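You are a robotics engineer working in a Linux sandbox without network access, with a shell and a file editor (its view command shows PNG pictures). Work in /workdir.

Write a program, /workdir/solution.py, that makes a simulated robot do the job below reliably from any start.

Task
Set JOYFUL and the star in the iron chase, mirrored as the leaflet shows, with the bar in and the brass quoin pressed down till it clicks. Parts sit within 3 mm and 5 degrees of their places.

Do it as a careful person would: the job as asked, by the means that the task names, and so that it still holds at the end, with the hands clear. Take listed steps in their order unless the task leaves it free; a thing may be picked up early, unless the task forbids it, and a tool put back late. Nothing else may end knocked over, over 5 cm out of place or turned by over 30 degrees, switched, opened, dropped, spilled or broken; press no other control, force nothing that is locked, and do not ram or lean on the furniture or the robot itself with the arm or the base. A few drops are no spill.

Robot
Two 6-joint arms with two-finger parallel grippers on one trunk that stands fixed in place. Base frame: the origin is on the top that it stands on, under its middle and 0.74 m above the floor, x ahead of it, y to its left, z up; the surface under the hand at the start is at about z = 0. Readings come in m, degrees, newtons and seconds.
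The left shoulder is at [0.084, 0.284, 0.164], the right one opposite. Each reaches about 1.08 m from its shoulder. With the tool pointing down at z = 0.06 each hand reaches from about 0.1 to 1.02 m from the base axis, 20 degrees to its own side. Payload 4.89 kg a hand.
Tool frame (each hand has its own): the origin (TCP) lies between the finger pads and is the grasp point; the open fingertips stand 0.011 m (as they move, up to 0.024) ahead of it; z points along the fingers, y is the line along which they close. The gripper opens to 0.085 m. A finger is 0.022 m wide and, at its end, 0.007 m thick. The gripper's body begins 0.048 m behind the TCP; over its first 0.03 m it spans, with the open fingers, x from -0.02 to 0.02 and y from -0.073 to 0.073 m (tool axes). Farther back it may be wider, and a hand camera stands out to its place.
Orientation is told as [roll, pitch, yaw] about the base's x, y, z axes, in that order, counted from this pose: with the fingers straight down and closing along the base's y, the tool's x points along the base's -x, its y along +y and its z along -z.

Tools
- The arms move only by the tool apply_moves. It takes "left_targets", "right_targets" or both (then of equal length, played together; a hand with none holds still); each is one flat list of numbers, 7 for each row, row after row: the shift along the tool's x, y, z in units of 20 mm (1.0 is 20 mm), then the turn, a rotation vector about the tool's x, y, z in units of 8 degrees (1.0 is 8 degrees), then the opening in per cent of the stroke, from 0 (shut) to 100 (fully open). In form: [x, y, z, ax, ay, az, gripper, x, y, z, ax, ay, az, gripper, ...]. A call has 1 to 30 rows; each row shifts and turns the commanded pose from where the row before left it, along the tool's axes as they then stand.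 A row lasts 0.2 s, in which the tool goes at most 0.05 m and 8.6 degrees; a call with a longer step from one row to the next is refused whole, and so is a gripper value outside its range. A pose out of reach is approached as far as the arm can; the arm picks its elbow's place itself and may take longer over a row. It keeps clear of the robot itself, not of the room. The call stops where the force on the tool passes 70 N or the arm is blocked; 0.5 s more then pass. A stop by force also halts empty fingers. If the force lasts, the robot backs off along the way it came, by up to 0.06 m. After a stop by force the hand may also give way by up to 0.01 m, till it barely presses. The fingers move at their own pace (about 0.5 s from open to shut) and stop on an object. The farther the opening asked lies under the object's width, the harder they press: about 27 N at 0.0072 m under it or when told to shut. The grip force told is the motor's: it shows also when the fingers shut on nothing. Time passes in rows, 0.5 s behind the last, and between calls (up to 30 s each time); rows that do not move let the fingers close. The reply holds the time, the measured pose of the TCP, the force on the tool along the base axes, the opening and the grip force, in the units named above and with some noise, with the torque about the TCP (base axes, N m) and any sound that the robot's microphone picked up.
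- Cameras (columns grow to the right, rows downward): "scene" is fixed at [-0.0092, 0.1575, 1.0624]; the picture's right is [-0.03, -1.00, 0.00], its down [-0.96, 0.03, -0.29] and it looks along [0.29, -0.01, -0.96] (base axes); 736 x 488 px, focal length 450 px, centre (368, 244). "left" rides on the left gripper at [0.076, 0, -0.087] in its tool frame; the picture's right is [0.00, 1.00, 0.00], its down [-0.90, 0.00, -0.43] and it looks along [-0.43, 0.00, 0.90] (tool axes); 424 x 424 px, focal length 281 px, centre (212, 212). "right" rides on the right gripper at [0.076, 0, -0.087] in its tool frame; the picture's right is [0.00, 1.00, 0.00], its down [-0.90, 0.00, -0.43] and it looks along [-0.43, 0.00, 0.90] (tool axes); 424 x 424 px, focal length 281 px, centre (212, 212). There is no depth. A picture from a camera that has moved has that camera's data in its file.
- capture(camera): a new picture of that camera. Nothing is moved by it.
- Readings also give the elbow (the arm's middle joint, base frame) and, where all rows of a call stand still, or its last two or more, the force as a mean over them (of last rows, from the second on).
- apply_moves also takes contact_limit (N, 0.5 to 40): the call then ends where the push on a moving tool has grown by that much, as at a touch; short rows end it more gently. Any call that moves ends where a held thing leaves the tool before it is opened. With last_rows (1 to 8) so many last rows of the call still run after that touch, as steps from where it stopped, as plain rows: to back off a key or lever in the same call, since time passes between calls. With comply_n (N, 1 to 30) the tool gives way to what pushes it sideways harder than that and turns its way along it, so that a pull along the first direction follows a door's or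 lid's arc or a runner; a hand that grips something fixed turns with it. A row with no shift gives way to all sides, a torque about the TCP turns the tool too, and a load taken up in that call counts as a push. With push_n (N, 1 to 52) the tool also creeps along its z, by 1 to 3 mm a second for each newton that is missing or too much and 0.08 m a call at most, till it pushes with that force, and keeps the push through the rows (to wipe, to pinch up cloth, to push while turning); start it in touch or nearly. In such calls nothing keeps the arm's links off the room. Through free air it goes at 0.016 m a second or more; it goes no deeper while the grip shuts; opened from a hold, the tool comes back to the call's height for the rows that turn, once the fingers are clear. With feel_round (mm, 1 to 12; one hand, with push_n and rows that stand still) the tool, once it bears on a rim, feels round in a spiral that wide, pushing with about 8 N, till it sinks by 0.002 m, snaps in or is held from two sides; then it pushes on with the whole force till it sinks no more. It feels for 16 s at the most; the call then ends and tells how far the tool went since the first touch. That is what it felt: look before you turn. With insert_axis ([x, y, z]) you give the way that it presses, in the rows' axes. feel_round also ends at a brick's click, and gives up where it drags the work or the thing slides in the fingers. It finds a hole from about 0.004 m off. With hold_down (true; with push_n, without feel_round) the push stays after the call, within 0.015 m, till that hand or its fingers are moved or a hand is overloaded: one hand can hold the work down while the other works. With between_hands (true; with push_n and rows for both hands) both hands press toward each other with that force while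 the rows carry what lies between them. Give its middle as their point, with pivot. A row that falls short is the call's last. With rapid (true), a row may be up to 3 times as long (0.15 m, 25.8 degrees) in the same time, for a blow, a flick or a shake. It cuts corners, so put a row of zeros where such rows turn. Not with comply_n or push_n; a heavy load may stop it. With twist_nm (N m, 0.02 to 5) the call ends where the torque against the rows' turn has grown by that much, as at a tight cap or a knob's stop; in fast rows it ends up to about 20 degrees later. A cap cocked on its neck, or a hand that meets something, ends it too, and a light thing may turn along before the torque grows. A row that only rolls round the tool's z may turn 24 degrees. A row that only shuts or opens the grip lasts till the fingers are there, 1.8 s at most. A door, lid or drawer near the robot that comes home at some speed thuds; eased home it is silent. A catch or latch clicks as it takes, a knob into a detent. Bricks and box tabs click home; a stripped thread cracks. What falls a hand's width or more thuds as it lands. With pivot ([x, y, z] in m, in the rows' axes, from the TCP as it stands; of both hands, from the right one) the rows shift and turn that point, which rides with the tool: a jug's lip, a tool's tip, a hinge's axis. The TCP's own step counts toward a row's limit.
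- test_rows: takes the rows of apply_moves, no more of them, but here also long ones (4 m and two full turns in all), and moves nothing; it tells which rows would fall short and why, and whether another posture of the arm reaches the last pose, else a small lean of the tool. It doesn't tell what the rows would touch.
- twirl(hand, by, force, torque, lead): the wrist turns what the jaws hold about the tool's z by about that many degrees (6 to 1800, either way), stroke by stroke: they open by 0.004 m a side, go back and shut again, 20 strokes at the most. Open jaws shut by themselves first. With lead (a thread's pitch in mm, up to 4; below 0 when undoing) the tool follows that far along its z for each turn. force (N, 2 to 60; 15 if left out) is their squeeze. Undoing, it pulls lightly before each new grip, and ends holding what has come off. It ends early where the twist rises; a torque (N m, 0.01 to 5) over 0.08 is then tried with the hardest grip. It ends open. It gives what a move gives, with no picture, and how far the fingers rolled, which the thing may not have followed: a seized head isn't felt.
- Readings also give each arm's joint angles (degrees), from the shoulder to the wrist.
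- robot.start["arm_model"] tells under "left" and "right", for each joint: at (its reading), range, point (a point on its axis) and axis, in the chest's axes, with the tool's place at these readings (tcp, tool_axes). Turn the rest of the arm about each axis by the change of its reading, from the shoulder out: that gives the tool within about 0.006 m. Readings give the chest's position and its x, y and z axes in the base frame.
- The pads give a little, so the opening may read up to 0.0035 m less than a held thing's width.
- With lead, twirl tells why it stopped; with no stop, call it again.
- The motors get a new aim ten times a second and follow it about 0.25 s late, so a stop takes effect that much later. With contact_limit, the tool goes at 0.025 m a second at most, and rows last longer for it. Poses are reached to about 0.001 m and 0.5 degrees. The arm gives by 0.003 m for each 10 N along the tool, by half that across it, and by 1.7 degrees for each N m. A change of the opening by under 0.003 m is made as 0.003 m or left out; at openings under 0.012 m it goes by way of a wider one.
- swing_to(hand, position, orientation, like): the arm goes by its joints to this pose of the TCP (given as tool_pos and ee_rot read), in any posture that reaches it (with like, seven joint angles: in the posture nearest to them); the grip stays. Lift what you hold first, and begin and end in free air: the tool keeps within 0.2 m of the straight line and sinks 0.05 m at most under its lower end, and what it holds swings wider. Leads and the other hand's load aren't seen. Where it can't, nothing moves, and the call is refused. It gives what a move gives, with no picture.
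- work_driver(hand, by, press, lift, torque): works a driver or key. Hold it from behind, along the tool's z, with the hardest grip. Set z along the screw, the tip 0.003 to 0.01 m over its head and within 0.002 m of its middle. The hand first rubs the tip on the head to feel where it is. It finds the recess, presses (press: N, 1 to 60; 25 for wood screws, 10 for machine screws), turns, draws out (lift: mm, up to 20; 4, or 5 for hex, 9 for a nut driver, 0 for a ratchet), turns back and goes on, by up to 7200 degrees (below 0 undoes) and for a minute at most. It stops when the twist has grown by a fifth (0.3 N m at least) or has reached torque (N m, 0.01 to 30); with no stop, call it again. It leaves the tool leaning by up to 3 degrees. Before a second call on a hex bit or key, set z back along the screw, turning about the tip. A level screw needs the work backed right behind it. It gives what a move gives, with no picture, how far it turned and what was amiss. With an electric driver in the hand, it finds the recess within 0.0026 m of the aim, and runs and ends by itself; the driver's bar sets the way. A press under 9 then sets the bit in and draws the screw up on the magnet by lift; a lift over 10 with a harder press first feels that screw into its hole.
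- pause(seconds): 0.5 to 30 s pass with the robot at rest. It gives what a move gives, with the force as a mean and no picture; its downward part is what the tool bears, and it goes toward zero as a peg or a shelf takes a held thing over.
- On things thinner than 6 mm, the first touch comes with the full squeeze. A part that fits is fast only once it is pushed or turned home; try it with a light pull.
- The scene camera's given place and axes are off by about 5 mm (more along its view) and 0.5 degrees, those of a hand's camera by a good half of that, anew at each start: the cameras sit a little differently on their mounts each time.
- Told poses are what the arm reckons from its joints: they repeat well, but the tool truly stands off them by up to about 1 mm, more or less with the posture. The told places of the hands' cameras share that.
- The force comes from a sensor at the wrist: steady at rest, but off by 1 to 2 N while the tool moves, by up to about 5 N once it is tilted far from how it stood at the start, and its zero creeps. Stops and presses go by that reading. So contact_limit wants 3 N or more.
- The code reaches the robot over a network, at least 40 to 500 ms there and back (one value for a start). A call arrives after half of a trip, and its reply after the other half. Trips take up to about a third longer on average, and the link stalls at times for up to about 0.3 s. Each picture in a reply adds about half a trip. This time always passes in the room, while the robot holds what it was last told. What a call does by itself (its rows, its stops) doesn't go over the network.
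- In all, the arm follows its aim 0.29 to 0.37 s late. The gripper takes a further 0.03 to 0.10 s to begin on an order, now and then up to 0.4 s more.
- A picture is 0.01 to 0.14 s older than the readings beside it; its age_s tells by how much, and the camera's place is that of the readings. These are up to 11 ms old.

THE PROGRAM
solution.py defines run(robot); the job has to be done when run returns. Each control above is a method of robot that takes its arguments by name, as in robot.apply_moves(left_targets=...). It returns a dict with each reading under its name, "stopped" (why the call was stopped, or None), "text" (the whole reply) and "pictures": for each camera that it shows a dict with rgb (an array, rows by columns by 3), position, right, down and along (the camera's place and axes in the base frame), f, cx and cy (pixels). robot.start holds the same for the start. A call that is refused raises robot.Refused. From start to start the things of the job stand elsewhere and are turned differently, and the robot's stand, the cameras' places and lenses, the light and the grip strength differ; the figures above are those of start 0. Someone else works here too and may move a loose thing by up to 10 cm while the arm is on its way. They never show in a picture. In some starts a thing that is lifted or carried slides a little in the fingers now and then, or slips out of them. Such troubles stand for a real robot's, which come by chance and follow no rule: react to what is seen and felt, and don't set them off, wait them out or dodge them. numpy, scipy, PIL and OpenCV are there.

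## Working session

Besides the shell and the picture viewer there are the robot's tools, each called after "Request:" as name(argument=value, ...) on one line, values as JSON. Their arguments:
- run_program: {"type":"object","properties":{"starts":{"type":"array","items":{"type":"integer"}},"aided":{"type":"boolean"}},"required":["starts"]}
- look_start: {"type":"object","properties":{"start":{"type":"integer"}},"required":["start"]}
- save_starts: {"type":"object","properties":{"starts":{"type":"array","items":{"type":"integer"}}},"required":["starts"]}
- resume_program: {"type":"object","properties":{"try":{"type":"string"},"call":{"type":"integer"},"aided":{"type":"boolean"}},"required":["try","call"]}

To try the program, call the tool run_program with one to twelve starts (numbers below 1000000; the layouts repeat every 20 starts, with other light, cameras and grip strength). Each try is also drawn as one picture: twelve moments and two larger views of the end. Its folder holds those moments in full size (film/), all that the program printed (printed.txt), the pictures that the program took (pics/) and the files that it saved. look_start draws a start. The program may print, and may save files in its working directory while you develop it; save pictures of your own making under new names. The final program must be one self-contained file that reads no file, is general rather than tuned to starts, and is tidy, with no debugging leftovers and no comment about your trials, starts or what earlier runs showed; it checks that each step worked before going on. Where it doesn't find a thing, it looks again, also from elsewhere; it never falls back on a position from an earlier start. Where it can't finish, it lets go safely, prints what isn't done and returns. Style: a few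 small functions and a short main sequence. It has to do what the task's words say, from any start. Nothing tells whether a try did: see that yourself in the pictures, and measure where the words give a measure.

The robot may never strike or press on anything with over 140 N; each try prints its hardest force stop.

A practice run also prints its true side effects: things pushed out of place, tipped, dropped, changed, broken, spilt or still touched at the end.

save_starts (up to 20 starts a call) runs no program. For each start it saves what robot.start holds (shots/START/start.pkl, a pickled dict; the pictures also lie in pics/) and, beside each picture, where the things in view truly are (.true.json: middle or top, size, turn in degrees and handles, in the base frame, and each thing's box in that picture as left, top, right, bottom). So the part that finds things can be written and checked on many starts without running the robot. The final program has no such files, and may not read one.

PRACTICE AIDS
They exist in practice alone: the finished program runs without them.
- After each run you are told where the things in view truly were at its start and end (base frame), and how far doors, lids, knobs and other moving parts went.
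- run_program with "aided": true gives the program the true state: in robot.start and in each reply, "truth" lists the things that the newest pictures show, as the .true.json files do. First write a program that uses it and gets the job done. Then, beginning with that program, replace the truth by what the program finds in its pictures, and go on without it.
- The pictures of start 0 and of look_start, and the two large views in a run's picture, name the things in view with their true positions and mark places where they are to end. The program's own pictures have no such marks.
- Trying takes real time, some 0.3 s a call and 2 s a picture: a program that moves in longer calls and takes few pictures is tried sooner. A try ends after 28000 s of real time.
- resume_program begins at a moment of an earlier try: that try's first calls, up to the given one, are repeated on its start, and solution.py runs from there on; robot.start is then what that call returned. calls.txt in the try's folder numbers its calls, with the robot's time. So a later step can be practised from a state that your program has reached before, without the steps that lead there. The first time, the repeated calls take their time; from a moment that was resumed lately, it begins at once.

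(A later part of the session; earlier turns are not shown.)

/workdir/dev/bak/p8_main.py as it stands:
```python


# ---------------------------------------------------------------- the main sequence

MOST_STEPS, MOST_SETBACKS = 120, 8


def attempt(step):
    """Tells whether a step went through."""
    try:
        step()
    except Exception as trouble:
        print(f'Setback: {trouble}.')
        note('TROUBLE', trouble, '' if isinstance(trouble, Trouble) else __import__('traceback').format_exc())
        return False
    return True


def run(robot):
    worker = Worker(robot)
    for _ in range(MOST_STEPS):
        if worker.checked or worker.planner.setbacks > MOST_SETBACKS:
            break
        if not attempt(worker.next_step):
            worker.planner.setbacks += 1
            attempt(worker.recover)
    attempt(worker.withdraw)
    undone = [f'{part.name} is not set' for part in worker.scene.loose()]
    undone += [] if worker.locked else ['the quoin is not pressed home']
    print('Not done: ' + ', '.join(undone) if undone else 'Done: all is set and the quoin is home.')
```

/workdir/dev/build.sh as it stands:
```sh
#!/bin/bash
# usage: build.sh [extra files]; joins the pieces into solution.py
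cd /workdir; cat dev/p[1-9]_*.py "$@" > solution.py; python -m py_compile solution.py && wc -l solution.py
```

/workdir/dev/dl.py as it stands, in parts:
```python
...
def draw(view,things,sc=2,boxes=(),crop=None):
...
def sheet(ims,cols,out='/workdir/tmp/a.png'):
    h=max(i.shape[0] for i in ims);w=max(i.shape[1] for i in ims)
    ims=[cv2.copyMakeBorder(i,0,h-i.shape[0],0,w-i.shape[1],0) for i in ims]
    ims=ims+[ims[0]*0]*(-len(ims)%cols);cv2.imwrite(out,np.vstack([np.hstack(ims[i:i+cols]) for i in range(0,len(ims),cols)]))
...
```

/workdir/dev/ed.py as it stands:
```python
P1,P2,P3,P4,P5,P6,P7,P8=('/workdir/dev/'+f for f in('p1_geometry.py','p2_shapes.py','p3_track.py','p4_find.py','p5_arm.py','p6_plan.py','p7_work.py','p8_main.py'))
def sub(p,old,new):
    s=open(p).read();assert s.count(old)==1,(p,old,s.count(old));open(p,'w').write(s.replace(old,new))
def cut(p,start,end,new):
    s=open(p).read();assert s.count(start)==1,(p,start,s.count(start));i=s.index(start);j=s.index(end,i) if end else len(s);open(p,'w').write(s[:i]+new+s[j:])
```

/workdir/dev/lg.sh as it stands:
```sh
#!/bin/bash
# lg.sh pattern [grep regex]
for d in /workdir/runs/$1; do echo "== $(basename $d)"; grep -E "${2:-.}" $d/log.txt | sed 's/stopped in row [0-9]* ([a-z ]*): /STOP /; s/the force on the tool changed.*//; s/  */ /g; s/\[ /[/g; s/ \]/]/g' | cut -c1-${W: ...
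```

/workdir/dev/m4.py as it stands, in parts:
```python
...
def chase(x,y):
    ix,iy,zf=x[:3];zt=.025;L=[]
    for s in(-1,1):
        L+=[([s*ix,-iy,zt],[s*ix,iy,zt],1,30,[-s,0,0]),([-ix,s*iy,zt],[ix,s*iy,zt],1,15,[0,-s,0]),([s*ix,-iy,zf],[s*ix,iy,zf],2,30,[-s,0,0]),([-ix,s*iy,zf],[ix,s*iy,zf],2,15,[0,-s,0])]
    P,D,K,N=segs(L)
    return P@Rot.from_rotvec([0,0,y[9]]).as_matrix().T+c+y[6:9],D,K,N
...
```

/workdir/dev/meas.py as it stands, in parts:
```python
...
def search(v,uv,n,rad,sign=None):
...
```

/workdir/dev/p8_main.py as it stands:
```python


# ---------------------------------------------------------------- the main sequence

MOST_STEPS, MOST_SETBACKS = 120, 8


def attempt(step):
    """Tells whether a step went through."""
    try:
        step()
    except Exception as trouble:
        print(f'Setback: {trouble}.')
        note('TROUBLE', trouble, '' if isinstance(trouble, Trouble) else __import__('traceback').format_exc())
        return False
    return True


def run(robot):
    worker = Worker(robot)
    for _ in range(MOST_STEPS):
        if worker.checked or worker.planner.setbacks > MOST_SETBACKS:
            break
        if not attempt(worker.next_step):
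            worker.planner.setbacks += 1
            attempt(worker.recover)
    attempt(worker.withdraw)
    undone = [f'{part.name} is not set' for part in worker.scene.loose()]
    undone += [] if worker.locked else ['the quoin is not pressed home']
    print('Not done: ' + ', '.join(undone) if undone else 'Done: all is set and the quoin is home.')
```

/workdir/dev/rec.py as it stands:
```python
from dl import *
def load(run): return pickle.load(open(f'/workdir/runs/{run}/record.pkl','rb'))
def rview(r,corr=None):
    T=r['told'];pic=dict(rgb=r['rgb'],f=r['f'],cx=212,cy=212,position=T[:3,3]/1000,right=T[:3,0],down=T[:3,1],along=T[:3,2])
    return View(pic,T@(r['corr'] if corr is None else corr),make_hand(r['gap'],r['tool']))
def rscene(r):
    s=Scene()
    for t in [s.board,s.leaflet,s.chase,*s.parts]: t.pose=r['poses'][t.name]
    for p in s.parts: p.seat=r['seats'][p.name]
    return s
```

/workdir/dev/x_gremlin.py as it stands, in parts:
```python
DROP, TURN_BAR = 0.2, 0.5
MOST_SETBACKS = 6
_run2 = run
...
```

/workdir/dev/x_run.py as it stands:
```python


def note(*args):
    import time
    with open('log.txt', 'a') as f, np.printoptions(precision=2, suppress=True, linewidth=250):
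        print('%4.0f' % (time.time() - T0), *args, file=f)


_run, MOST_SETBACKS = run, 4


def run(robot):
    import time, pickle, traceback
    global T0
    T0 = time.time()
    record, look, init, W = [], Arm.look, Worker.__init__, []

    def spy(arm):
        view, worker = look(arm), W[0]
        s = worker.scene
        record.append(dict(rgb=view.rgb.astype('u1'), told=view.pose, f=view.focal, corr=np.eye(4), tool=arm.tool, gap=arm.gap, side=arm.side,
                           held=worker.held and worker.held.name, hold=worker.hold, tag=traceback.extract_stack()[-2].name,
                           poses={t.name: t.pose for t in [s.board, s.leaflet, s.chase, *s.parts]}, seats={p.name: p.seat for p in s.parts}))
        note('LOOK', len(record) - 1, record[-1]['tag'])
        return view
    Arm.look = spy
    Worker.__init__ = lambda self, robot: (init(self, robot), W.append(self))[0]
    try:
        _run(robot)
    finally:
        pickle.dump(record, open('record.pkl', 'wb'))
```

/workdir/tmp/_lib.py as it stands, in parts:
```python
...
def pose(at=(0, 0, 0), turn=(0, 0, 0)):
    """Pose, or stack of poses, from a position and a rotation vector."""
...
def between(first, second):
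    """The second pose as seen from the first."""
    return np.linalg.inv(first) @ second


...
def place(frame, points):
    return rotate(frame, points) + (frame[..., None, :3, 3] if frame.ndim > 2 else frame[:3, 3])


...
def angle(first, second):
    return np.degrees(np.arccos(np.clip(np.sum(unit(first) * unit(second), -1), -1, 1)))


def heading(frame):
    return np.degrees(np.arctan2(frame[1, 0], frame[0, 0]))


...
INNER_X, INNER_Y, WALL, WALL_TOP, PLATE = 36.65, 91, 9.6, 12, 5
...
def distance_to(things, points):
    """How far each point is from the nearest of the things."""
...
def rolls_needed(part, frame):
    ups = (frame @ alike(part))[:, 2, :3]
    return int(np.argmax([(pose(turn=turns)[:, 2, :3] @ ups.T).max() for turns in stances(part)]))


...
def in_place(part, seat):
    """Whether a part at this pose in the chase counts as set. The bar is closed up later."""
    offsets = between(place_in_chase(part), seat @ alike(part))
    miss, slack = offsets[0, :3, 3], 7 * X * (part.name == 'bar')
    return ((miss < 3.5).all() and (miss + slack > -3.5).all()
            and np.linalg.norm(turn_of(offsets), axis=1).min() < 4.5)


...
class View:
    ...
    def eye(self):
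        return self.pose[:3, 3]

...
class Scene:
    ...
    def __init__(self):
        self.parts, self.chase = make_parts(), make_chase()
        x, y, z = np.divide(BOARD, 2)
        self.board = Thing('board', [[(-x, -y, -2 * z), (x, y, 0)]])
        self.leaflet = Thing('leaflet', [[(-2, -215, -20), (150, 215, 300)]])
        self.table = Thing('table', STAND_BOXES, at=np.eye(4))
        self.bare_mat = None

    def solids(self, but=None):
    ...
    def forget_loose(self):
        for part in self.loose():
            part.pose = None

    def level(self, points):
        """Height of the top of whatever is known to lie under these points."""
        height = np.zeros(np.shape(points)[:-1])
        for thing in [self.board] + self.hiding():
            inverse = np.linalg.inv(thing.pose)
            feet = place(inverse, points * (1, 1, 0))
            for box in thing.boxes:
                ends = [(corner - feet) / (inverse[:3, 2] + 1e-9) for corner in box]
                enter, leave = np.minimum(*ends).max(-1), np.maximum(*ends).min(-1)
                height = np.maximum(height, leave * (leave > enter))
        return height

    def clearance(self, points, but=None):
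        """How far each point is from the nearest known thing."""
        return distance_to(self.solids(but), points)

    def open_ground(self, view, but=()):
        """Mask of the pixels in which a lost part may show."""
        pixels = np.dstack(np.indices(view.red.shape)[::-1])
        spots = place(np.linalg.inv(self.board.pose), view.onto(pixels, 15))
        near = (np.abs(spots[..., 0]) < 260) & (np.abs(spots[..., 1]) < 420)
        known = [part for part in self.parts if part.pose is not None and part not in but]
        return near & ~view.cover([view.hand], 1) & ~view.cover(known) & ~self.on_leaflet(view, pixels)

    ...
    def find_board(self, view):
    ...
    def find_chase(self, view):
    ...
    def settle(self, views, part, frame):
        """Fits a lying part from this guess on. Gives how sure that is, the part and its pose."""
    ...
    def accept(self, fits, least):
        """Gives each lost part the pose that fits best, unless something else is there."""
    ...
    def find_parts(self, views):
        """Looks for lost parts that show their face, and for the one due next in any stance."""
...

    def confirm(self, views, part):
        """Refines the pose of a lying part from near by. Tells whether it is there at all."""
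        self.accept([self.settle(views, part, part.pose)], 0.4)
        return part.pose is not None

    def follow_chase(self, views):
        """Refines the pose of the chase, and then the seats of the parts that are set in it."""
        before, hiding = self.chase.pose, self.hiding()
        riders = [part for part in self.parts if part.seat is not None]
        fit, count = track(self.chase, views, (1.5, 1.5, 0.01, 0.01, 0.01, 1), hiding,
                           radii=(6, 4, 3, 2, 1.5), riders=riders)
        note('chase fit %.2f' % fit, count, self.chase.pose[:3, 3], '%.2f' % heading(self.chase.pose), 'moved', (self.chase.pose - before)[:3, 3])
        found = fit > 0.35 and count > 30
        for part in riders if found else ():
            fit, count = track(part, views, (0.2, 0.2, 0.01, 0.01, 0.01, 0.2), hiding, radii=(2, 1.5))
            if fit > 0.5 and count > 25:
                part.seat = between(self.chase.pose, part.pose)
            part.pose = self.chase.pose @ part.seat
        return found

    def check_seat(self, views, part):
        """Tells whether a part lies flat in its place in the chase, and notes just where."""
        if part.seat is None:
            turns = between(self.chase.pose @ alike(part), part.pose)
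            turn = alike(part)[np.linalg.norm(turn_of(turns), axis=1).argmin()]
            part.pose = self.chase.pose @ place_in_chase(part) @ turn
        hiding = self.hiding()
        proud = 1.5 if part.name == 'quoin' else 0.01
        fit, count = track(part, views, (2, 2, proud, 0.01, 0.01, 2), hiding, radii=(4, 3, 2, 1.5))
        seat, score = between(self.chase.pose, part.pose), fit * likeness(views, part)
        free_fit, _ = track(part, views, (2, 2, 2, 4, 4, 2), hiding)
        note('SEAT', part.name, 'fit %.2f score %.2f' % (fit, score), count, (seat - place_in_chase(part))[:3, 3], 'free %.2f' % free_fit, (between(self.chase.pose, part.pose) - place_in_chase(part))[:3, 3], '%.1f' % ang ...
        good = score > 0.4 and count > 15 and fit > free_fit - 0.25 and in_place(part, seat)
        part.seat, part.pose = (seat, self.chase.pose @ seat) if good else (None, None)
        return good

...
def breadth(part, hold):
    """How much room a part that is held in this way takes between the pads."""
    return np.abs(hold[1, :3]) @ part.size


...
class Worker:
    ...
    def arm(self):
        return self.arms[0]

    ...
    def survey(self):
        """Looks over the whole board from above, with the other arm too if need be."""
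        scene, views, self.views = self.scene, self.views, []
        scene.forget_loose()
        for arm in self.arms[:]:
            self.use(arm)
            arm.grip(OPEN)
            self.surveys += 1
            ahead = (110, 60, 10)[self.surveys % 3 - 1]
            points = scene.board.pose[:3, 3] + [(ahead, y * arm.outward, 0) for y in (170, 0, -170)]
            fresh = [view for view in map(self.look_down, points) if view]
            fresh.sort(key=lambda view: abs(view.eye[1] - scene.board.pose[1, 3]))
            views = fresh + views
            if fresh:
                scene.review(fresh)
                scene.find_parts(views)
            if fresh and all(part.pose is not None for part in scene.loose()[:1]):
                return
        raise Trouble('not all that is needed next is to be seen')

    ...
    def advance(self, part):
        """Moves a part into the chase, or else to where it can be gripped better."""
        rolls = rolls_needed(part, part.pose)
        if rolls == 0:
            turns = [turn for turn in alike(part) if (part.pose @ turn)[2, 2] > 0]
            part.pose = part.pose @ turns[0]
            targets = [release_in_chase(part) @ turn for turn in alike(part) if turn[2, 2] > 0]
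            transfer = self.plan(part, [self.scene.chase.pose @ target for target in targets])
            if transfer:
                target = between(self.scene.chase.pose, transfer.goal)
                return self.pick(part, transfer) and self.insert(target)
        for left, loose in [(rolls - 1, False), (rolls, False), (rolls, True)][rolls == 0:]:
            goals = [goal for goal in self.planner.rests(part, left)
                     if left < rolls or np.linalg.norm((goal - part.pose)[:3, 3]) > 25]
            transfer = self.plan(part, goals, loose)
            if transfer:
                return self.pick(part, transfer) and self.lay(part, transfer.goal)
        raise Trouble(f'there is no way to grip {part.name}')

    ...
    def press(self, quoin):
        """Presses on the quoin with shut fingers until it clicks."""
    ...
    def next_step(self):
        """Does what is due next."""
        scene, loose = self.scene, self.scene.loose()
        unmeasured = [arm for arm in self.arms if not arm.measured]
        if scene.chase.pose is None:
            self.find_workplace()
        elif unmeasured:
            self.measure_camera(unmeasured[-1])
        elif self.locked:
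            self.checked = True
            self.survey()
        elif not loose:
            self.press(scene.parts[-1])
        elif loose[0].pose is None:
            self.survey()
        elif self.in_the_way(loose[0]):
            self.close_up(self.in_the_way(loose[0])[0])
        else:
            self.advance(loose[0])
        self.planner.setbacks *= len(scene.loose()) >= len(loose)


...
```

View /workdir/tmp/a.png

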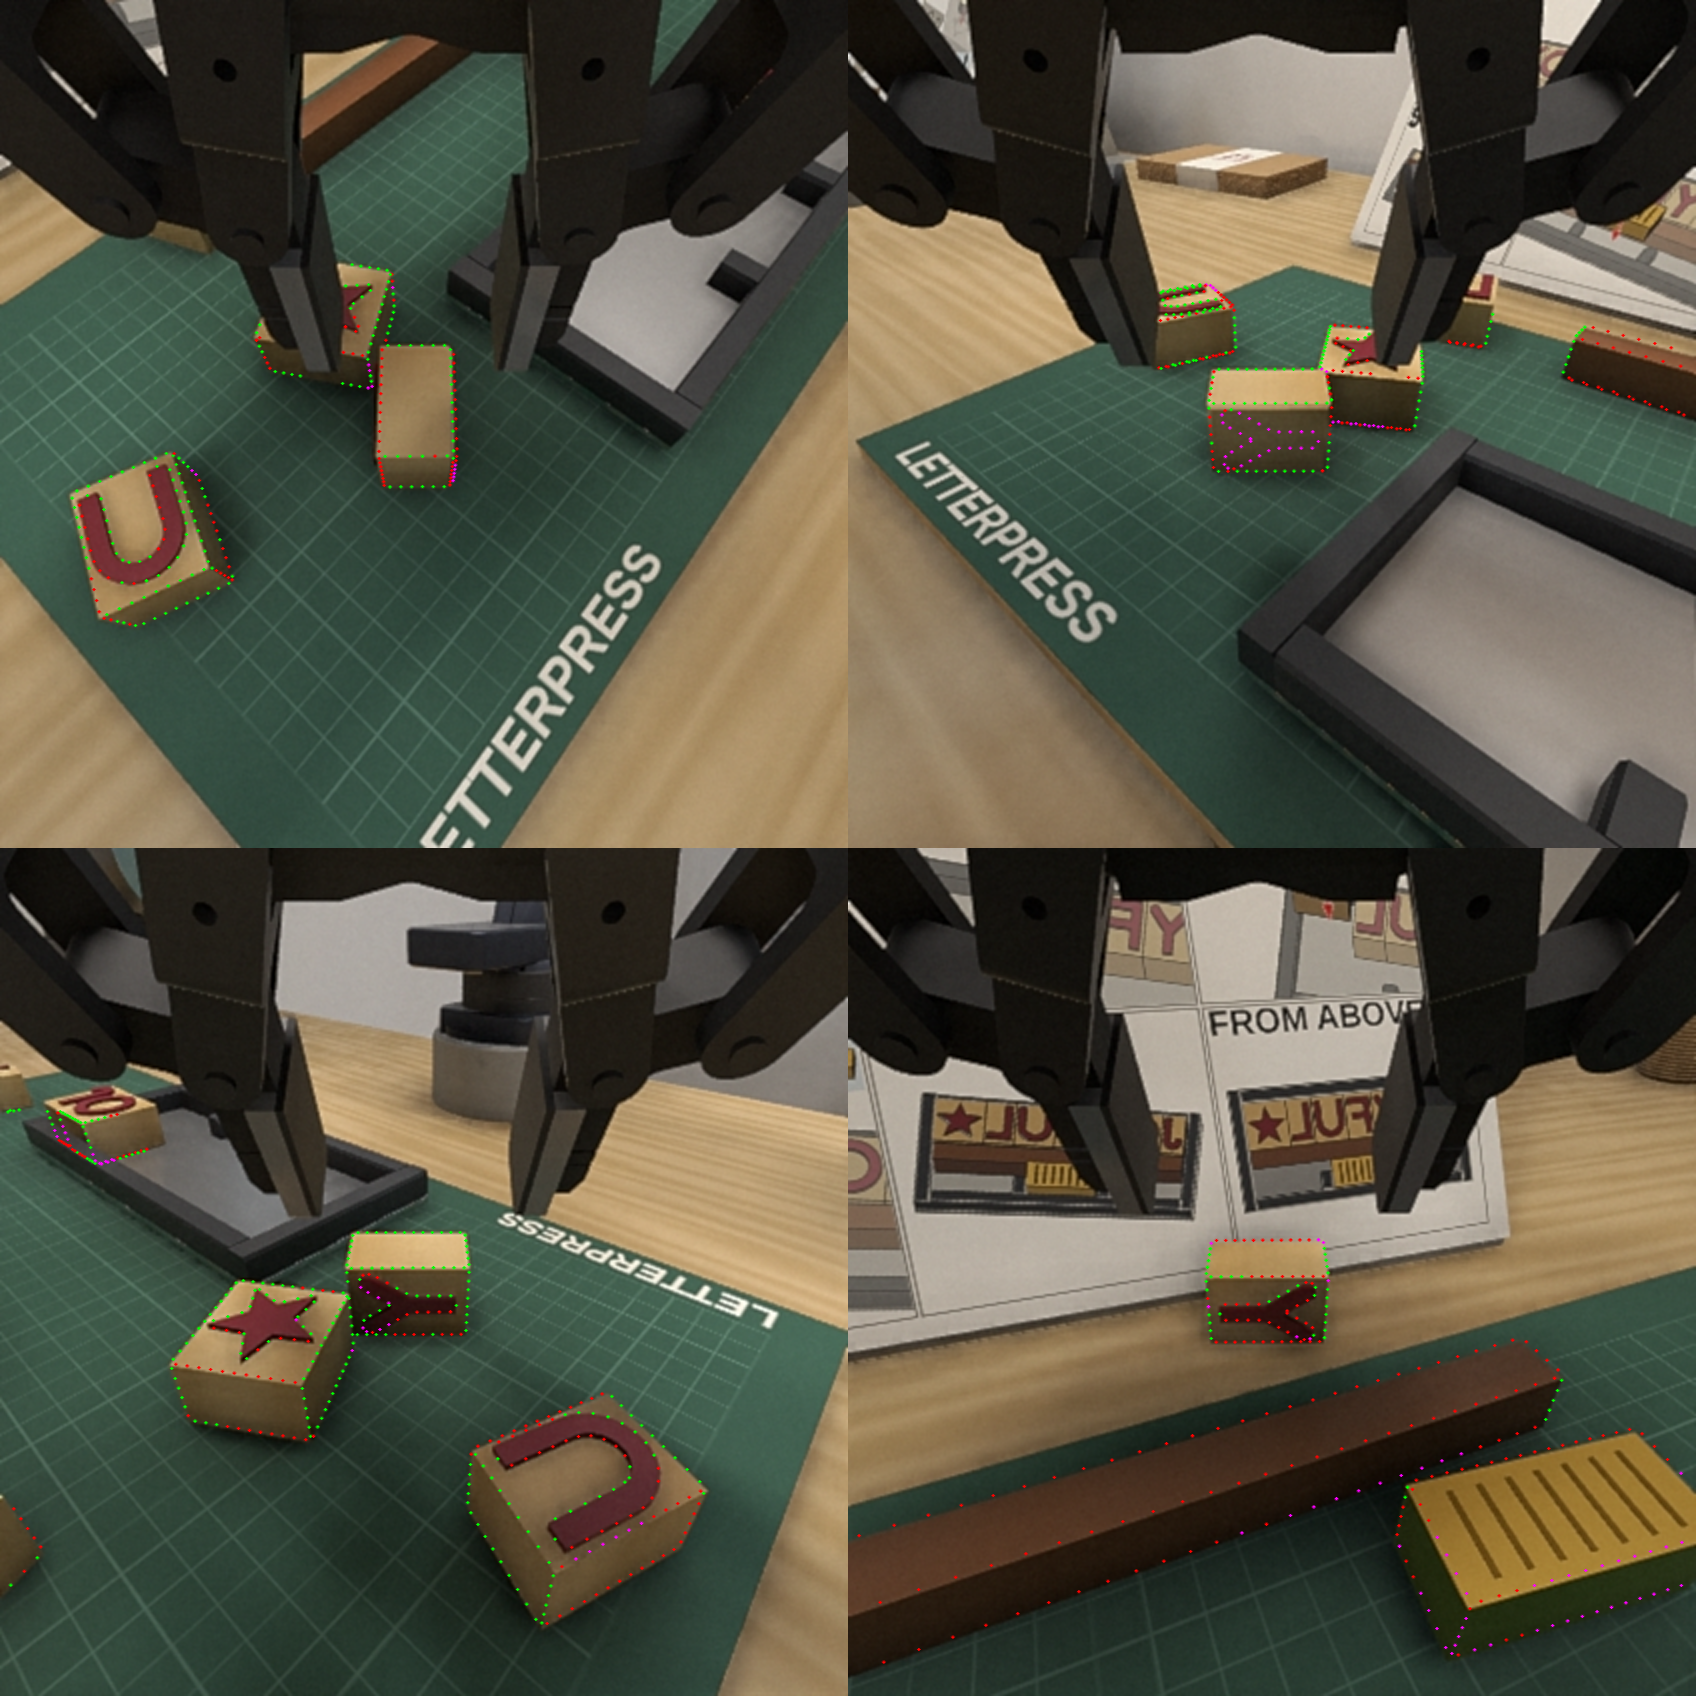

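```bash
cd /workdir; W=170 dev/lg.sh '023_start46' "GREM|TROUBLE|found J|pick |gap|SHORT|in hand|HEARD|LOOK.*pick" | tail -40;  W=170 dev/lg.sh '023_start41' "GREM|TROUBLE|found (L|bar|U)|pick |gap|SHORT|HEARD|LOOK.*pick|SEAT U" | tail -52
```

```text
 67 found J 0.78 [254. 77. 19.] -108/0 False
 81 LOOK 12 pick
 81 found J 0.82 [254. 77. 19.] -108/0 False
 81 pick J rolls 0 right hold [-0. 0. 26.65] lean 0 open 50 moved [0.32 -0.02 0.01] [0.01 -0. -0.21]
 85 gap 36.0 36.0
 92 GREMLIN dropped J [205.25 -83.46 54.57] chase [165.09 -75.52 13.5]
 92 TROUBLE gremlin 
 107 found J 0.79 [220. -55. 33.] -49/27 False
 120 LOOK 16 pick
 120 found J 0.88 [221. -55. 33.] -49/28 False
 120 pick J rolls 0 right hold [-0. 0. 30.26] lean 20 open 32 moved [0.87 0.1 0.61] [-0.23 0.22 -0.04]
 125 gap 18.0 18.0
 131 GREMLIN dropped J [187.26 -146.5 56.64] chase [164.87 -75.24 13.5]
 131 TROUBLE gremlin 
 157 found J 0.58 [169. -115. 31.] 12/90 False
 173 LOOK 20 pick
 173 found J 0.72 [169. -115. 31.] -30/90 False
 173 pick J rolls 1 right hold [-0. 0. 24.13] lean 0 open 32 moved [0.56 -0.02 0.01] [1.82 0.01 -0.]
 178 gap 18.0 18.0
 186 GREMLIN dropped J [244.37 61.89 58.12] chase [164.99 -75.02 13.5]
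 186 TROUBLE gremlin 
 214 found J 0.51 [241. 56. 27.] -162/90 False
 228 LOOK 24 pick
 228 TROUBLE J does not lie where it was seen 
 260 found J 0.69 [242. 56. 27.] 60/90 False
 277 LOOK 28 pick
 277 found J 0.79 [242. 56. 27.] 50/90 False
 277 pick J rolls 1 right hold [-2.5 0. 24.13] lean 45 open 32 moved [0.02 -0.28 0.] [0.13 -0. -0.]
 282 gap 18.0 18.0
 291 GREMLIN dropped J [284.34 93.19 48.96] chase [164.84 -75.2 13.5]
 291 TROUBLE gremlin 
 320 found J 0.48 [315. 109. 18.] -115/90 False
 335 LOOK 32 pick
 335 TROUBLE J does not lie where it was seen 
 379 found J 0.57 [315. 109. 18.] 66/90 False
 400 LOOK 36 pick
 400 found J 0.56 [315. 109. 18.] 65/90 False
 400 pick J rolls 1 right hold [2.5 0. 23.89] lean 0 open 36 moved [-0.06 0.19 0.01] [-0. -0.17 0.]
 405 gap 23.2 21.5
 408 TROUBLE the fingers did not close on J 
 752 gap 36.1 36.0
 792 LOOK 66 pick
 792 pick star rolls 0 right hold [-0. 0. 28.65] lean 0 open 50 moved [0.18 0.57 0.02] [0.01 0. -0.03]
 798 gap 36.1 36.0
 842 LOOK 70 pick
 842 found bar 0.98 [329. -125. 18.] 29/0 False
 842 pick bar rolls 0 right hold [-2.5 0. 24.4] lean 30 open 28 moved [-0.08 0.25 0.] [-0. -0. -0.]
 847 gap 14.1 14.0
 868 GREMLIN rolled bar 1
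 870 TROUBLE gremlin 
 887 SEAT U fit 0.88 score 0.88 195 [0.12 0.49 0.] free 0.71 [0.22 0.28 0.22] 1.2
 908 found bar 0.85 [264. 55. 99.] 1/90 False
 930 LOOK 75 pick
 930 found bar 0.96 [264. 53. 98.] 1/90 False
 930 pick bar rolls 1 right hold [0. 0. 24.4] lean 60 open 28 moved [-0.03 -2.06 -0.] [-0.01 0.48 0.02]
 935 gap 14.1 14.0
 952 SHORT [2.07 0.06 -1.31] [0.7 0.2 -0.2] STOP 
 960 LOOK 77 pick
 960 found bar 0.97 [326. -87. 18.] -0/0 False
 960 pick bar rolls 0 right hold [-0. 0. 26.4] lean 0 open 28 moved [0.39 -1.56 0.01] [0.01 -0. -0.35]
 964 gap 14.1 14.0
 970 GREMLIN dropped bar [216.55 -120.78 55.53] chase [214.78 -125.02 13.52]
 970 TROUBLE gremlin 
 987 SEAT U fit 0.88 score 0.88 162 [0.09 0.48 0.01] free 0.69 [0.1 0.55 0.34] 0.3
 989 found bar 0.87 [316. -113. 18.] 1/0 False
1003 LOOK 81 pick
1003 found bar 0.98 [316. -113. 18.] 1/0 False
1003 pick bar rolls 0 right hold [-0. 0. 26.4] lean 0 open 28 moved [-0.03 0.68 0.] [-0. 0. -0.05]
1007 gap 0.0 14.0
1009 TROUBLE the fingers did not close on bar 
1026 SEAT U fit 0.83 score 0.83 204 [0.19 0.53 0.01] free 0.70 [0.19 0.5 0.54] 1.0
1028 found bar 0.94 [352. -161. 18.] 1/0 False
1041 LOOK 85 pick
1041 found bar 0.96 [352. -162. 18.] 1/0 False
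1041 pick bar rolls 0 right hold [2.5 0. 26.4] lean 0 open 28 moved [0.44 -0.49 0.01] [0.01 0. 0.03]
1046 gap 14.1 14.0
1055 GREMLIN dropped bar [178.32 -149.27 52.14] chase [214.48 -124.96 13.53]
1055 TROUBLE gremlin 
1069 SEAT U fit 0.44 score 0.30 202 [0.15 0.23 0.01] free 0.43 [-0.25 0.09 -0.22] 1.7
1072 found bar 0.76 [188. -149. 39.] 137/13 False
1072 found L 0.56 [233. -80. 24.] -1/0 True
1111 found bar 0.80 [188. -149. 39.] 137/13 False
1141 TROUBLE not all that is needed next is to be seen 
1173 found bar 0.82 [188. -150. 40.] 137/13 False
1215 found bar 0.79 [188. -150. 39.] 137/13 False
1216 found L 0.60 [233. -81. 24.] -0/0 True
1252 TROUBLE not all that is needed next is to be seen 
1287 found bar 0.82 [188. -149. 39.] 137/13 False
1289 found L 0.59 [233. -80. 24.] -1/0 True
1325 found bar 0.80 [188. -150. 39.] 137/13 False
1327 found L 0.60 [233. -81. 24.] -1/0 True
1359 TROUBLE not all that is needed next is to be seen 
```

```bash
cd /workdir; W=170 dev/lg.sh '023_start44' "GREM|TROUBLE|found bar|pick bar|HEARD|LOOK.*pick" | tail -32; grep -n "" runs/023_start40/calls.txt | sed -n '150,215p' | cut -c1-170 | grep -i -n "apply" | head -0; head -5 runs/023_start40/calls.txt | cut -c1-300
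```

```text
== 023_start44
 61 found bar 0.91 [403. -175. 18.] -0/0 False
 72 LOOK 12 pick
 113 LOOK 16 pick
 150 LOOK 20 pick
 194 LOOK 24 pick
 235 LOOK 28 pick
 280 LOOK 32 pick
 326 LOOK 36 pick
 419 LOOK 44 pick
 419 found bar 0.96 [403. -174. 18.] -0/0 False
 419 pick bar rolls 0 right hold [2.5 0. 24.4] lean 30 open 28 moved [0.21 0.93 0.] [0.01 0. 0.09]
 447 GREMLIN rolled bar 1
 468 LOOK 46 pick
 468 TROUBLE bar does not lie where it was seen 
 525 found bar 0.63 [294. 45. 98.] -1/90 False
 550 LOOK 49 pick
 550 found bar 0.93 [295. 45. 98.] -1/90 False
 550 pick bar rolls 1 left hold [-2.5 0. 24.4] lean 45 open 28 moved [0.19 0.04 -0.] [0. -0.08 0.02]
 581 LOOK 51 pick
 581 TROUBLE bar does not lie where it was seen 
 620 found bar 0.61 [356. 47. 17.] -0/0 False
 641 LOOK 55 pick
 641 found bar 0.56 [356. 46. 17.] -0/0 False
 641 pick bar rolls 0 left hold [-0. 0. 28.72] lean 15 open 28 moved [0.54 -1.16 -0.01] [-0.01 -0. 0.35]
 728 LOOK 61 pick
 774 HEARD ['heard: snap']
1 1.4 s apply_moves
2 3.7 s apply_moves
3 5.2 s apply_moves
4 7.1 s apply_moves
5 7.3 s capture
```

```bash
cd /workdir/dev; export OMP_NUM_THREADS=1; cat > w2.py <<'E'
from rec import *
# usage: w2.py run:look ... : draws looks with the recorded poses
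L.note=lambda *a:None
ims=[]
for a in sys.argv[1:]:
    run,i=a.split(':');r=load(run)[int(i)];v=rview(r);s=rscene(r)
    print(a,r['tag'],r['side'],r['gap'])
    ims.append(cv2.resize(draw(v,[p for p in s.parts if p.pose is not None],sc=2),None,fx=.7,fy=.7,interpolation=cv2.INTER_AREA))
sheet(ims,min(3,len(ims)))
E
python w2.py 023_start46:24 023_start46:32 023_start46:36 023_start44:46 023_start44:51 023_start44:55
```

```text
023_start46:24 pick right 32.0
023_start46:32 pick right 50.4
023_start46:36 pick right 35.2
023_start44:46 pick left 32.0
023_start44:51 pick left 28.8
023_start44:55 pick left 28.2
```

View /workdir/tmp/a.png

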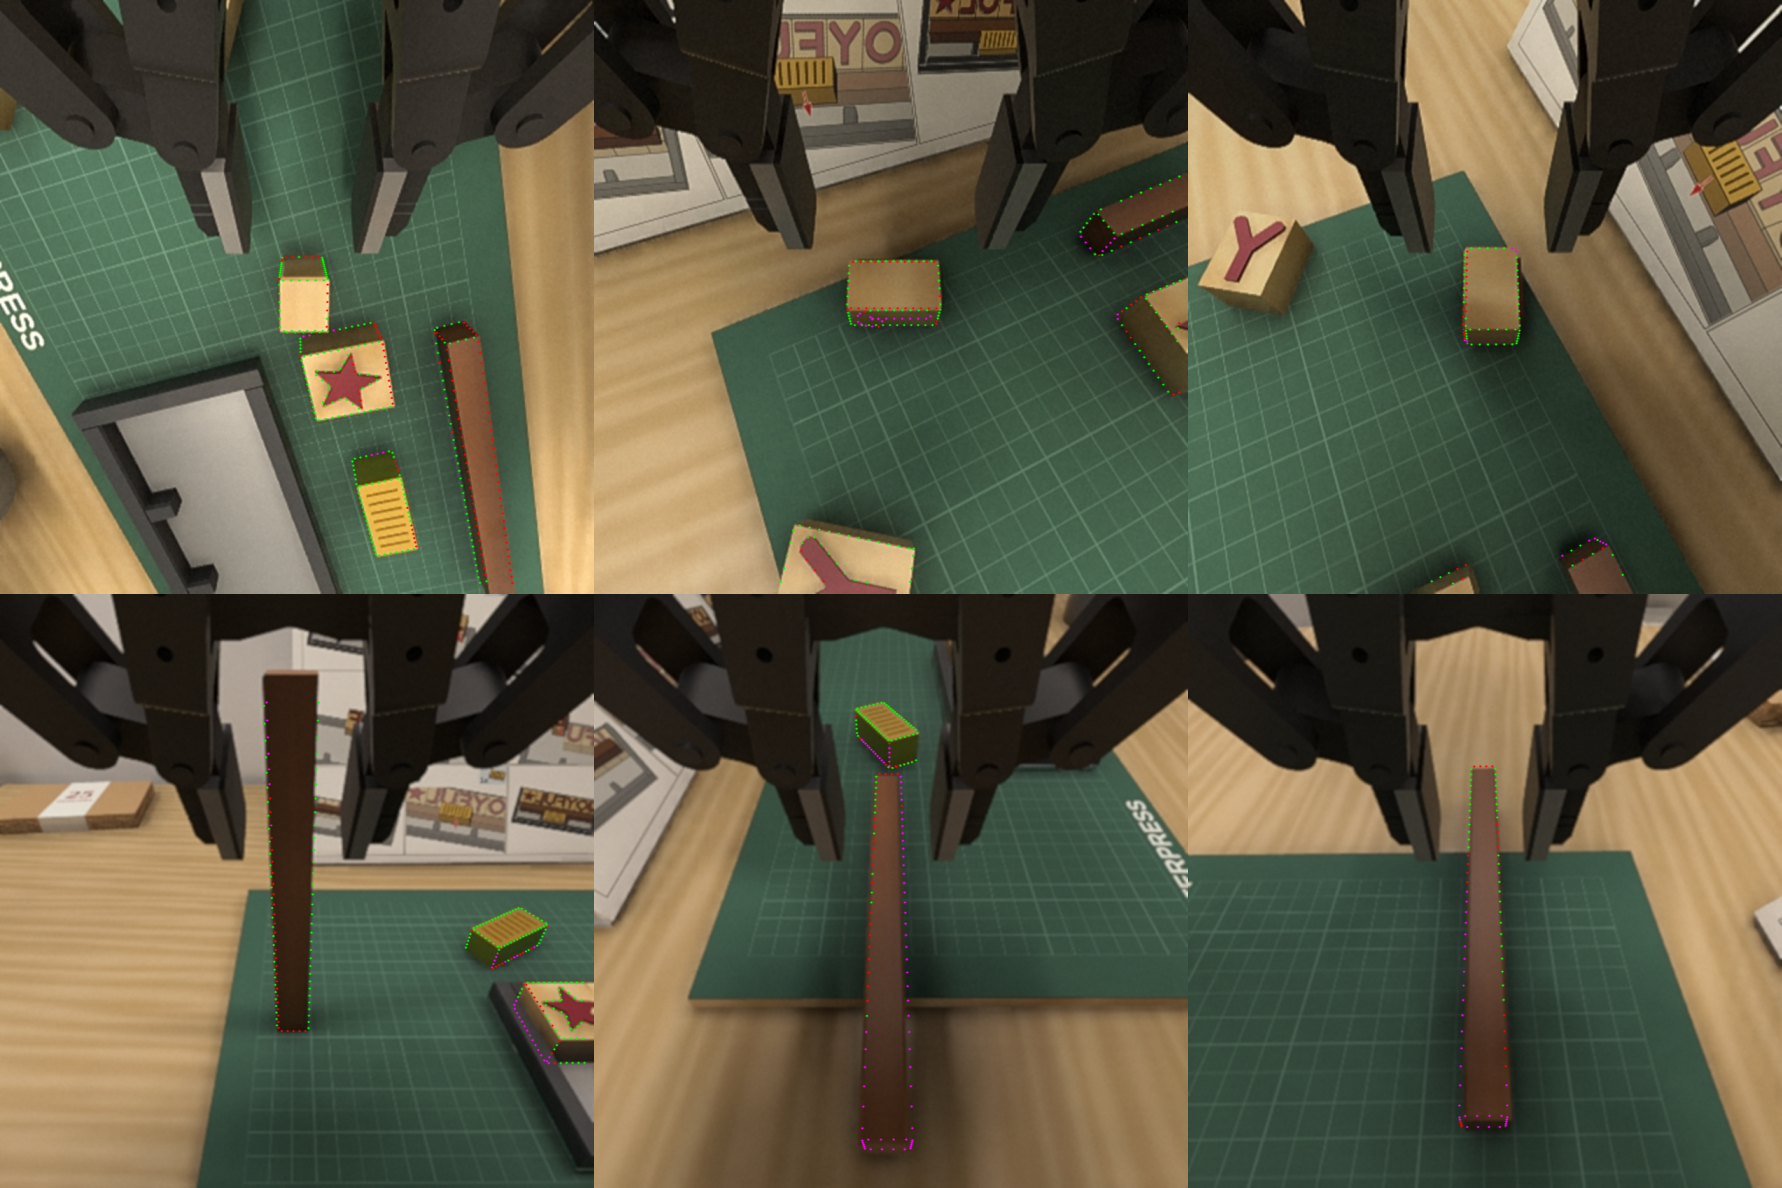

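```bash
cd /workdir; python - <<'E'
import glob,re,collections
import numpy as np
far=collections.defaultdict(list)
for f in sorted(glob.glob('runs/02[0-3]*/log.txt')):
    last=''
    for l in open(f):
        if 'LOOK' in l: last=l.split()[-1]
        m=re.search(r'SEAT (\w+) fit (\S+) score (\S+)',l)
        if m and last=='look_down': far[m[1]].append(float(m[3]))
for k,v in far.items(): print(k,len(v),np.percentile(v,[0,5,10,25,50,100]).round(2))
E
W=150 dev/lg.sh '023_start25' "GREM|TROUBLE|LOOK.*look_down|SEAT" | grep -A14 -m1 "dropped F" | head -40;  W=150 dev/lg.sh '023_start42' "GREM|TROUBLE|LOOK.*look_down|SEAT" | grep -A16 "dropped quoin" | tail -18
```

```text
J 92 [0.61 0.8  0.83 0.84 0.87 0.95]
O 86 [0.47 0.5  0.65 0.85 0.87 0.92]
Y 71 [0.23 0.73 0.76 0.8  0.84 0.93]
F 59 [0.12 0.68 0.71 0.88 0.9  0.96]
U 53 [0.16 0.7  0.8  0.85 0.89 0.93]
L 59 [0.35 0.38 0.53 0.72 0.83 0.92]
star 56 [0.68 0.71 0.78 0.85 0.89 0.96]
bar 30 [0.5  0.64 0.69 0.77 0.85 0.94]
quoin 16 [0.81 0.82 0.84 0.87 0.88 0.91]
 299 GREMLIN dropped F [284.28 -41. 56.27] chase [265.39 -25.16 13.5]
 299 TROUBLE gremlin 
 306 LOOK 37 look_down
 310 LOOK 38 look_down
 313 LOOK 39 look_down
 313 SEAT J fit 0.85 score 0.85 174 [0.15 0.36 0.] free 0.75 [0.29 0.5 0.49] 0.1
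 313 SEAT O fit 0.59 score 0.52 233 [0.25 0.61 0.] free 0.54 [1.1 0.26 1.51] 2.0
 313 SEAT Y fit 0.50 score 0.23 202 [-1.13 0.68 0.] free 0.49 [-1.05 1.02 1.01] 1.0
 354 TROUBLE Y does not lie where it was seen 
 362 LOOK 41 look_down
 366 LOOK 42 look_down
 370 LOOK 43 look_down
 370 SEAT J fit 0.91 score 0.91 146 [0.35 0.26 0.] free 0.80 [0.23 0.4 0.04] 1.0
 370 SEAT O fit 0.56 score 0.49 231 [0.23 0.48 0.] free 0.55 [0.84 0.14 1.14] 2.7
 443 LOOK 44 look_down
 650 SEAT bar fit 0.94 score 0.94 41 [-0.36 -0.06 0.] free 0.98 [-0.29 -0.06 0.06] 0.5
 669 GREMLIN dropped quoin [257.61 -21.31 54.02] chase [265.25 -25.29 13.55]
 669 TROUBLE gremlin 
 676 LOOK 67 look_down
 679 LOOK 68 look_down
 682 LOOK 69 look_down
 683 SEAT J fit 0.85 score 0.85 145 [0.2 0.36 0.01] free 0.76 [0.19 0.23 0.84] 1.3
 683 SEAT O fit 0.87 score 0.87 184 [0.16 0.56 0.01] free 0.79 [0.49 0.58 0.98] 1.3
 683 SEAT Y fit 0.80 score 0.80 129 [0.12 0.85 0.01] free 0.77 [0.25 0.79 1.07] 0.2
 683 SEAT F fit 0.40 score 0.12 130 [0.15 -0.43 0.] free 0.43 [-0.27 -0.39 -0.14] 4.0
 683 SEAT U fit 0.48 score 0.16 185 [0.06 1.63 0.] free 0.51 [-0.06 2.02 -0.97] 1.7
 683 SEAT L fit 0.63 score 0.63 136 [0.01 1.05 0.] free 0.54 [0.53 0.17 1.99] 4.4
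 683 SEAT star fit 0.93 score 0.93 165 [0.05 0.01 0.] free 0.85 [0.07 -0.13 0.23] 0.2
 683 SEAT bar fit 0.81 score 0.81 185 [-0.34 0.17 0.] free 0.82 [0.36 -0.02 0.91] 4.0
 713 LOOK 70 look_down
 717 LOOK 71 look_down
 721 LOOK 72 look_down
 722 SEAT J fit 0.85 score 0.85 165 [0.27 0.34 0.01] free 0.90 [-0.1 0.03 -0.73] 1.0
```

```bash
cd /workdir/dev; export OMP_NUM_THREADS=1; mkdir -p bak2; cp p[1-9]_*.py bak2/; python - <<'E'
from ed import *
sub(P4,"""        self.bare_mat = None
""","""        self.bare_mat, self.doubtful = None, []
""")
sub(P4,"""    def level(self, points):""",'''    def lying(self):
        """The loose parts whose poses are known."""
        return [part for part in self.loose() if part.pose is not None]

    def covered(self, part):
        """Whether a loose part lies on or over this one."""
        return distance_to(self.lying(), place(part.pose, part.top) + 10 * Z).min() < 10

    def is_stale(self):
        """Whether the part due next is lost, or a set part that was covered can be checked now."""
        return (any(part.pose is None for part in self.loose()[:1])
                or not all(map(self.covered, self.doubtful)))

    def level(self, points):''')
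sub(P4,"def open_ground(self, view, but=()):","def open_ground(self, view):")
sub(P4,"if part.pose is not None and part not in but]","if part.pose is not None and part not in self.doubtful]")
cut(P4,"    def confirm(self, views, part):","    def follow_chase",'''    def confirm(self, views, part):
        """Refines the pose of a lying part from near by. Tells whether it is there at all.

        The part may turn out to lie the other way round.
        """
        start = part.pose
        score, _, frame = self.settle(views, part, start)
        flipped = [self.settle(views, part, start @ flip) for flip in pose(turn=180 * np.eye(3))]
        self.accept([(score + 0.15, part, frame)] + flipped, 0.55)
        return part.pose is not None

''')
sub(P4,"def check_seat(self, views, part):","def check_seat(self, views, part, least=0.4):")
cut(P4,"        good = score > 0.4 and count > 15",None,'''        good = score > least and count > 15 and fit > free_fit - 0.25 and in_place(part, seat)
        part.seat = seat if good else part.seat
        part.pose = None if part.seat is None else self.chase.pose @ part.seat
        return good

    def review(self, views, older):
        """Finds board and chase again, checks the parts that are set and looks for the others."""
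        self.find_board(views[0])
        before = self.chase.pose
        if not self.follow_chase(views) and not self.find_chase(views[0]):
            self.chase.pose = before
        seated = [part for part in self.parts if part.seat is not None]
        for part in self.parts:
            part.pose = self.chase.pose @ part.seat if part in seated else None
        self.doubtful = [part for part in seated if not self.check_seat(views, part, 0.7)]
        self.find_parts(views + older)
        covered = list(filter(self.covered, self.doubtful))
        gone = [part for part in self.doubtful
                if part not in covered and not self.check_seat(views, part)]
        self.doubtful = covered
        for part in gone:
            part.seat = part.pose = None
        if gone:
            self.find_parts(views + older)
''')
sub(P6,"return np.abs(hold[1, :3]) @ part.size","return np.abs(hold[1, :3]) @ np.ptp(part.skin, axis=0)")
sub(P6,"""            if (abs(frame[0, 2]) < 0.5 or part.name == 'bar') and \\
                    self.scene.clearance(place(frame, part.skin) + 8 * Z, part).min() > 7:
                yield frame""","""            points = place(frame, part.skin)
            if ((abs(frame[0, 2]) < 0.5 or part.name == 'bar') and self.scene.level(points).min() > 1
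                    and self.scene.clearance(points + 8 * Z, part).min() > 7):
                yield frame""")
sub(P7,"""            views = fresh + views
            if fresh:
                scene.review(fresh)
                scene.find_parts(views)
            if fresh and all(part.pose is not None for part in scene.loose()[:1]):
                return
""","""            if fresh:
                scene.review(fresh, views)
                if not scene.is_stale():
                    return
            views = fresh + views
""")
sub(P7,'''        """Moves a part into the chase, or else to where it can be gripped better."""
        rolls = rolls_needed(part, part.pose)
        if rolls == 0:
''','''        """Moves a part into the chase, or else to where it can be gripped better."""
        if rolls_needed(part, part.pose) == 0:
''')
sub(P7,'''        for left, loose in [(rolls - 1''','''        return self.shift(part)

    def shift(self, part):
        """Moves a part to a free spot, and if it can be done rolls it nearer to face up."""
        rolls = rolls_needed(part, part.pose)
        for left, loose in [(rolls - 1''')
sub(P7,"""        elif not loose:
            self.press(scene.parts[-1])
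        elif loose[0].pose is None:
            self.survey()
""","""        elif scene.is_stale():
            self.survey()
        elif not loose:
            self.press(scene.parts[-1])
        elif strays:
            self.shift(strays[0])
""")
sub(P7,"""        unmeasured = [arm for arm in self.arms if not arm.measured]
""","""        unmeasured = [arm for arm in self.arms if not arm.measured]
        strays = [part for part in scene.lying()[1:] if scene.on_chase(part)]
""")
sub(P4,"""    def is_stale(self):""",'''    def on_chase(self, part):
        """Whether a part reaches over the inside of the chase."""
        points = place(between(self.chase.pose, part.pose), part.skin)
        return (np.abs(points[:, :2]) < (INNER_X, INNER_Y)).all(1).any()

    def is_stale(self):''')
sub(P8,"120, 8","150, 12")
E
cat > t10.py <<'E'
from rec import *
# re-runs the finder on the survey views of recorded runs: t10.py run[:firstlook] ...
SC={}
L.note=lambda *a:SC.__setitem__(a[1],float(a[2])) if a[0]=='found' else None
for arg in sys.argv[1:]:
    run,_,only=arg.partition(':')
    R=load(run);i=1
    while i<len(R):
        if R[i]['tag']!='look_down' or R[i]['poses']['chase'] is None:i+=1;continue
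        j=i
        while j<len(R) and R[j]['tag']=='look_down' and R[j]['side']==R[i]['side'] and j<i+3:j+=1
        s=rscene(R[j-1]);s.forget_loose();V=[rview(r) for r in R[i:j]];V.sort(key=lambda v:abs(v.eye[1]-s.board.pose[1,3]))
        if s.loose() and (not only or str(i) in only.split(',')):
            t0=time.time();lost=s.loose();s.review(V,[])
            lost+=[p for p in s.loose() if p not in lost]
            print(run,i,*['%s:%s'%(p.name,'LOST' if p.pose is None else '%.2f/%.0f/%.0f/z%.0f'%(SC[p.name],heading(p.pose),angle(p.pose[:3,2],Z),p.pose[2,3])) for p in lost],'covered',[p.name for p in s.doubtful],'t %.0f'%(time.time()-t0))
            if only: sheet([draw(v,[p for p in s.parts if p.pose is not None],sc=3)[300:1000,200:1100] for v in V[:2]],2,f'/workdir/tmp/s_{run}_{i}.png')
        i=j
E
W=150 ./lg.sh '023_start41' "GREM|LOOK.*look_down" | tail -24 | head -8; python t10.py 023_start25:37 023_start42:67
```

```text
 983 LOOK 79 look_down
 986 LOOK 80 look_down
1017 LOOK 82 look_down
1022 LOOK 83 look_down
1025 LOOK 84 look_down
1055 GREMLIN dropped bar [178.32 -149.27 52.14] chase [214.48 -124.96 13.53]
1062 LOOK 86 look_down
1065 LOOK 87 look_down
023_start25 37 F:0.78/-22/0/z47 U:0.84/80/0/z19 L:0.76/60/0/z19 star:0.88/-174/0/z19 bar:0.91/-0/0/z18 quoin:0.85/0/0/z19 covered ['O', 'Y'] t 3
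023_start42 67 quoin:0.86/2/0/z47 covered ['F', 'U'] t 2
```

```bash
cd /workdir/dev; export OMP_NUM_THREADS=1; python t10.py 023_start41:86; cd ../runs; R=$(ls -d 02[0-3]_* | while read d; do [ -f $d/record.pkl ] && echo $d; done); cd ../dev; python t10.py $R > ../tmp/t10.txt 2>&1; wc -l ../tmp/t10.txt; grep -E "LOST|covered \['" ../tmp/t10.txt | cut -c1-200
```

```text
023_start41 86 bar:0.76/137/13/z39 quoin:0.84/170/0/z19 covered ['U', 'L'] t 4
Still running in the background as job /tmp/bash_jobs.1000/537344a5e709 (pid 6842).
```

```bash
cd /workdir; sed -i 's/^MOST_SETBACKS = 6/MOST_SETBACKS = 10/' dev/x_gremlin.py; sed -i 's/_run, MOST_SETBACKS = run, 4/_run, MOST_SETBACKS = run, 7/' dev/x_run.py; bash dev/build.sh dev/x_run.py dev/x_gremlin.py
```

```text
1715 solution.py
```

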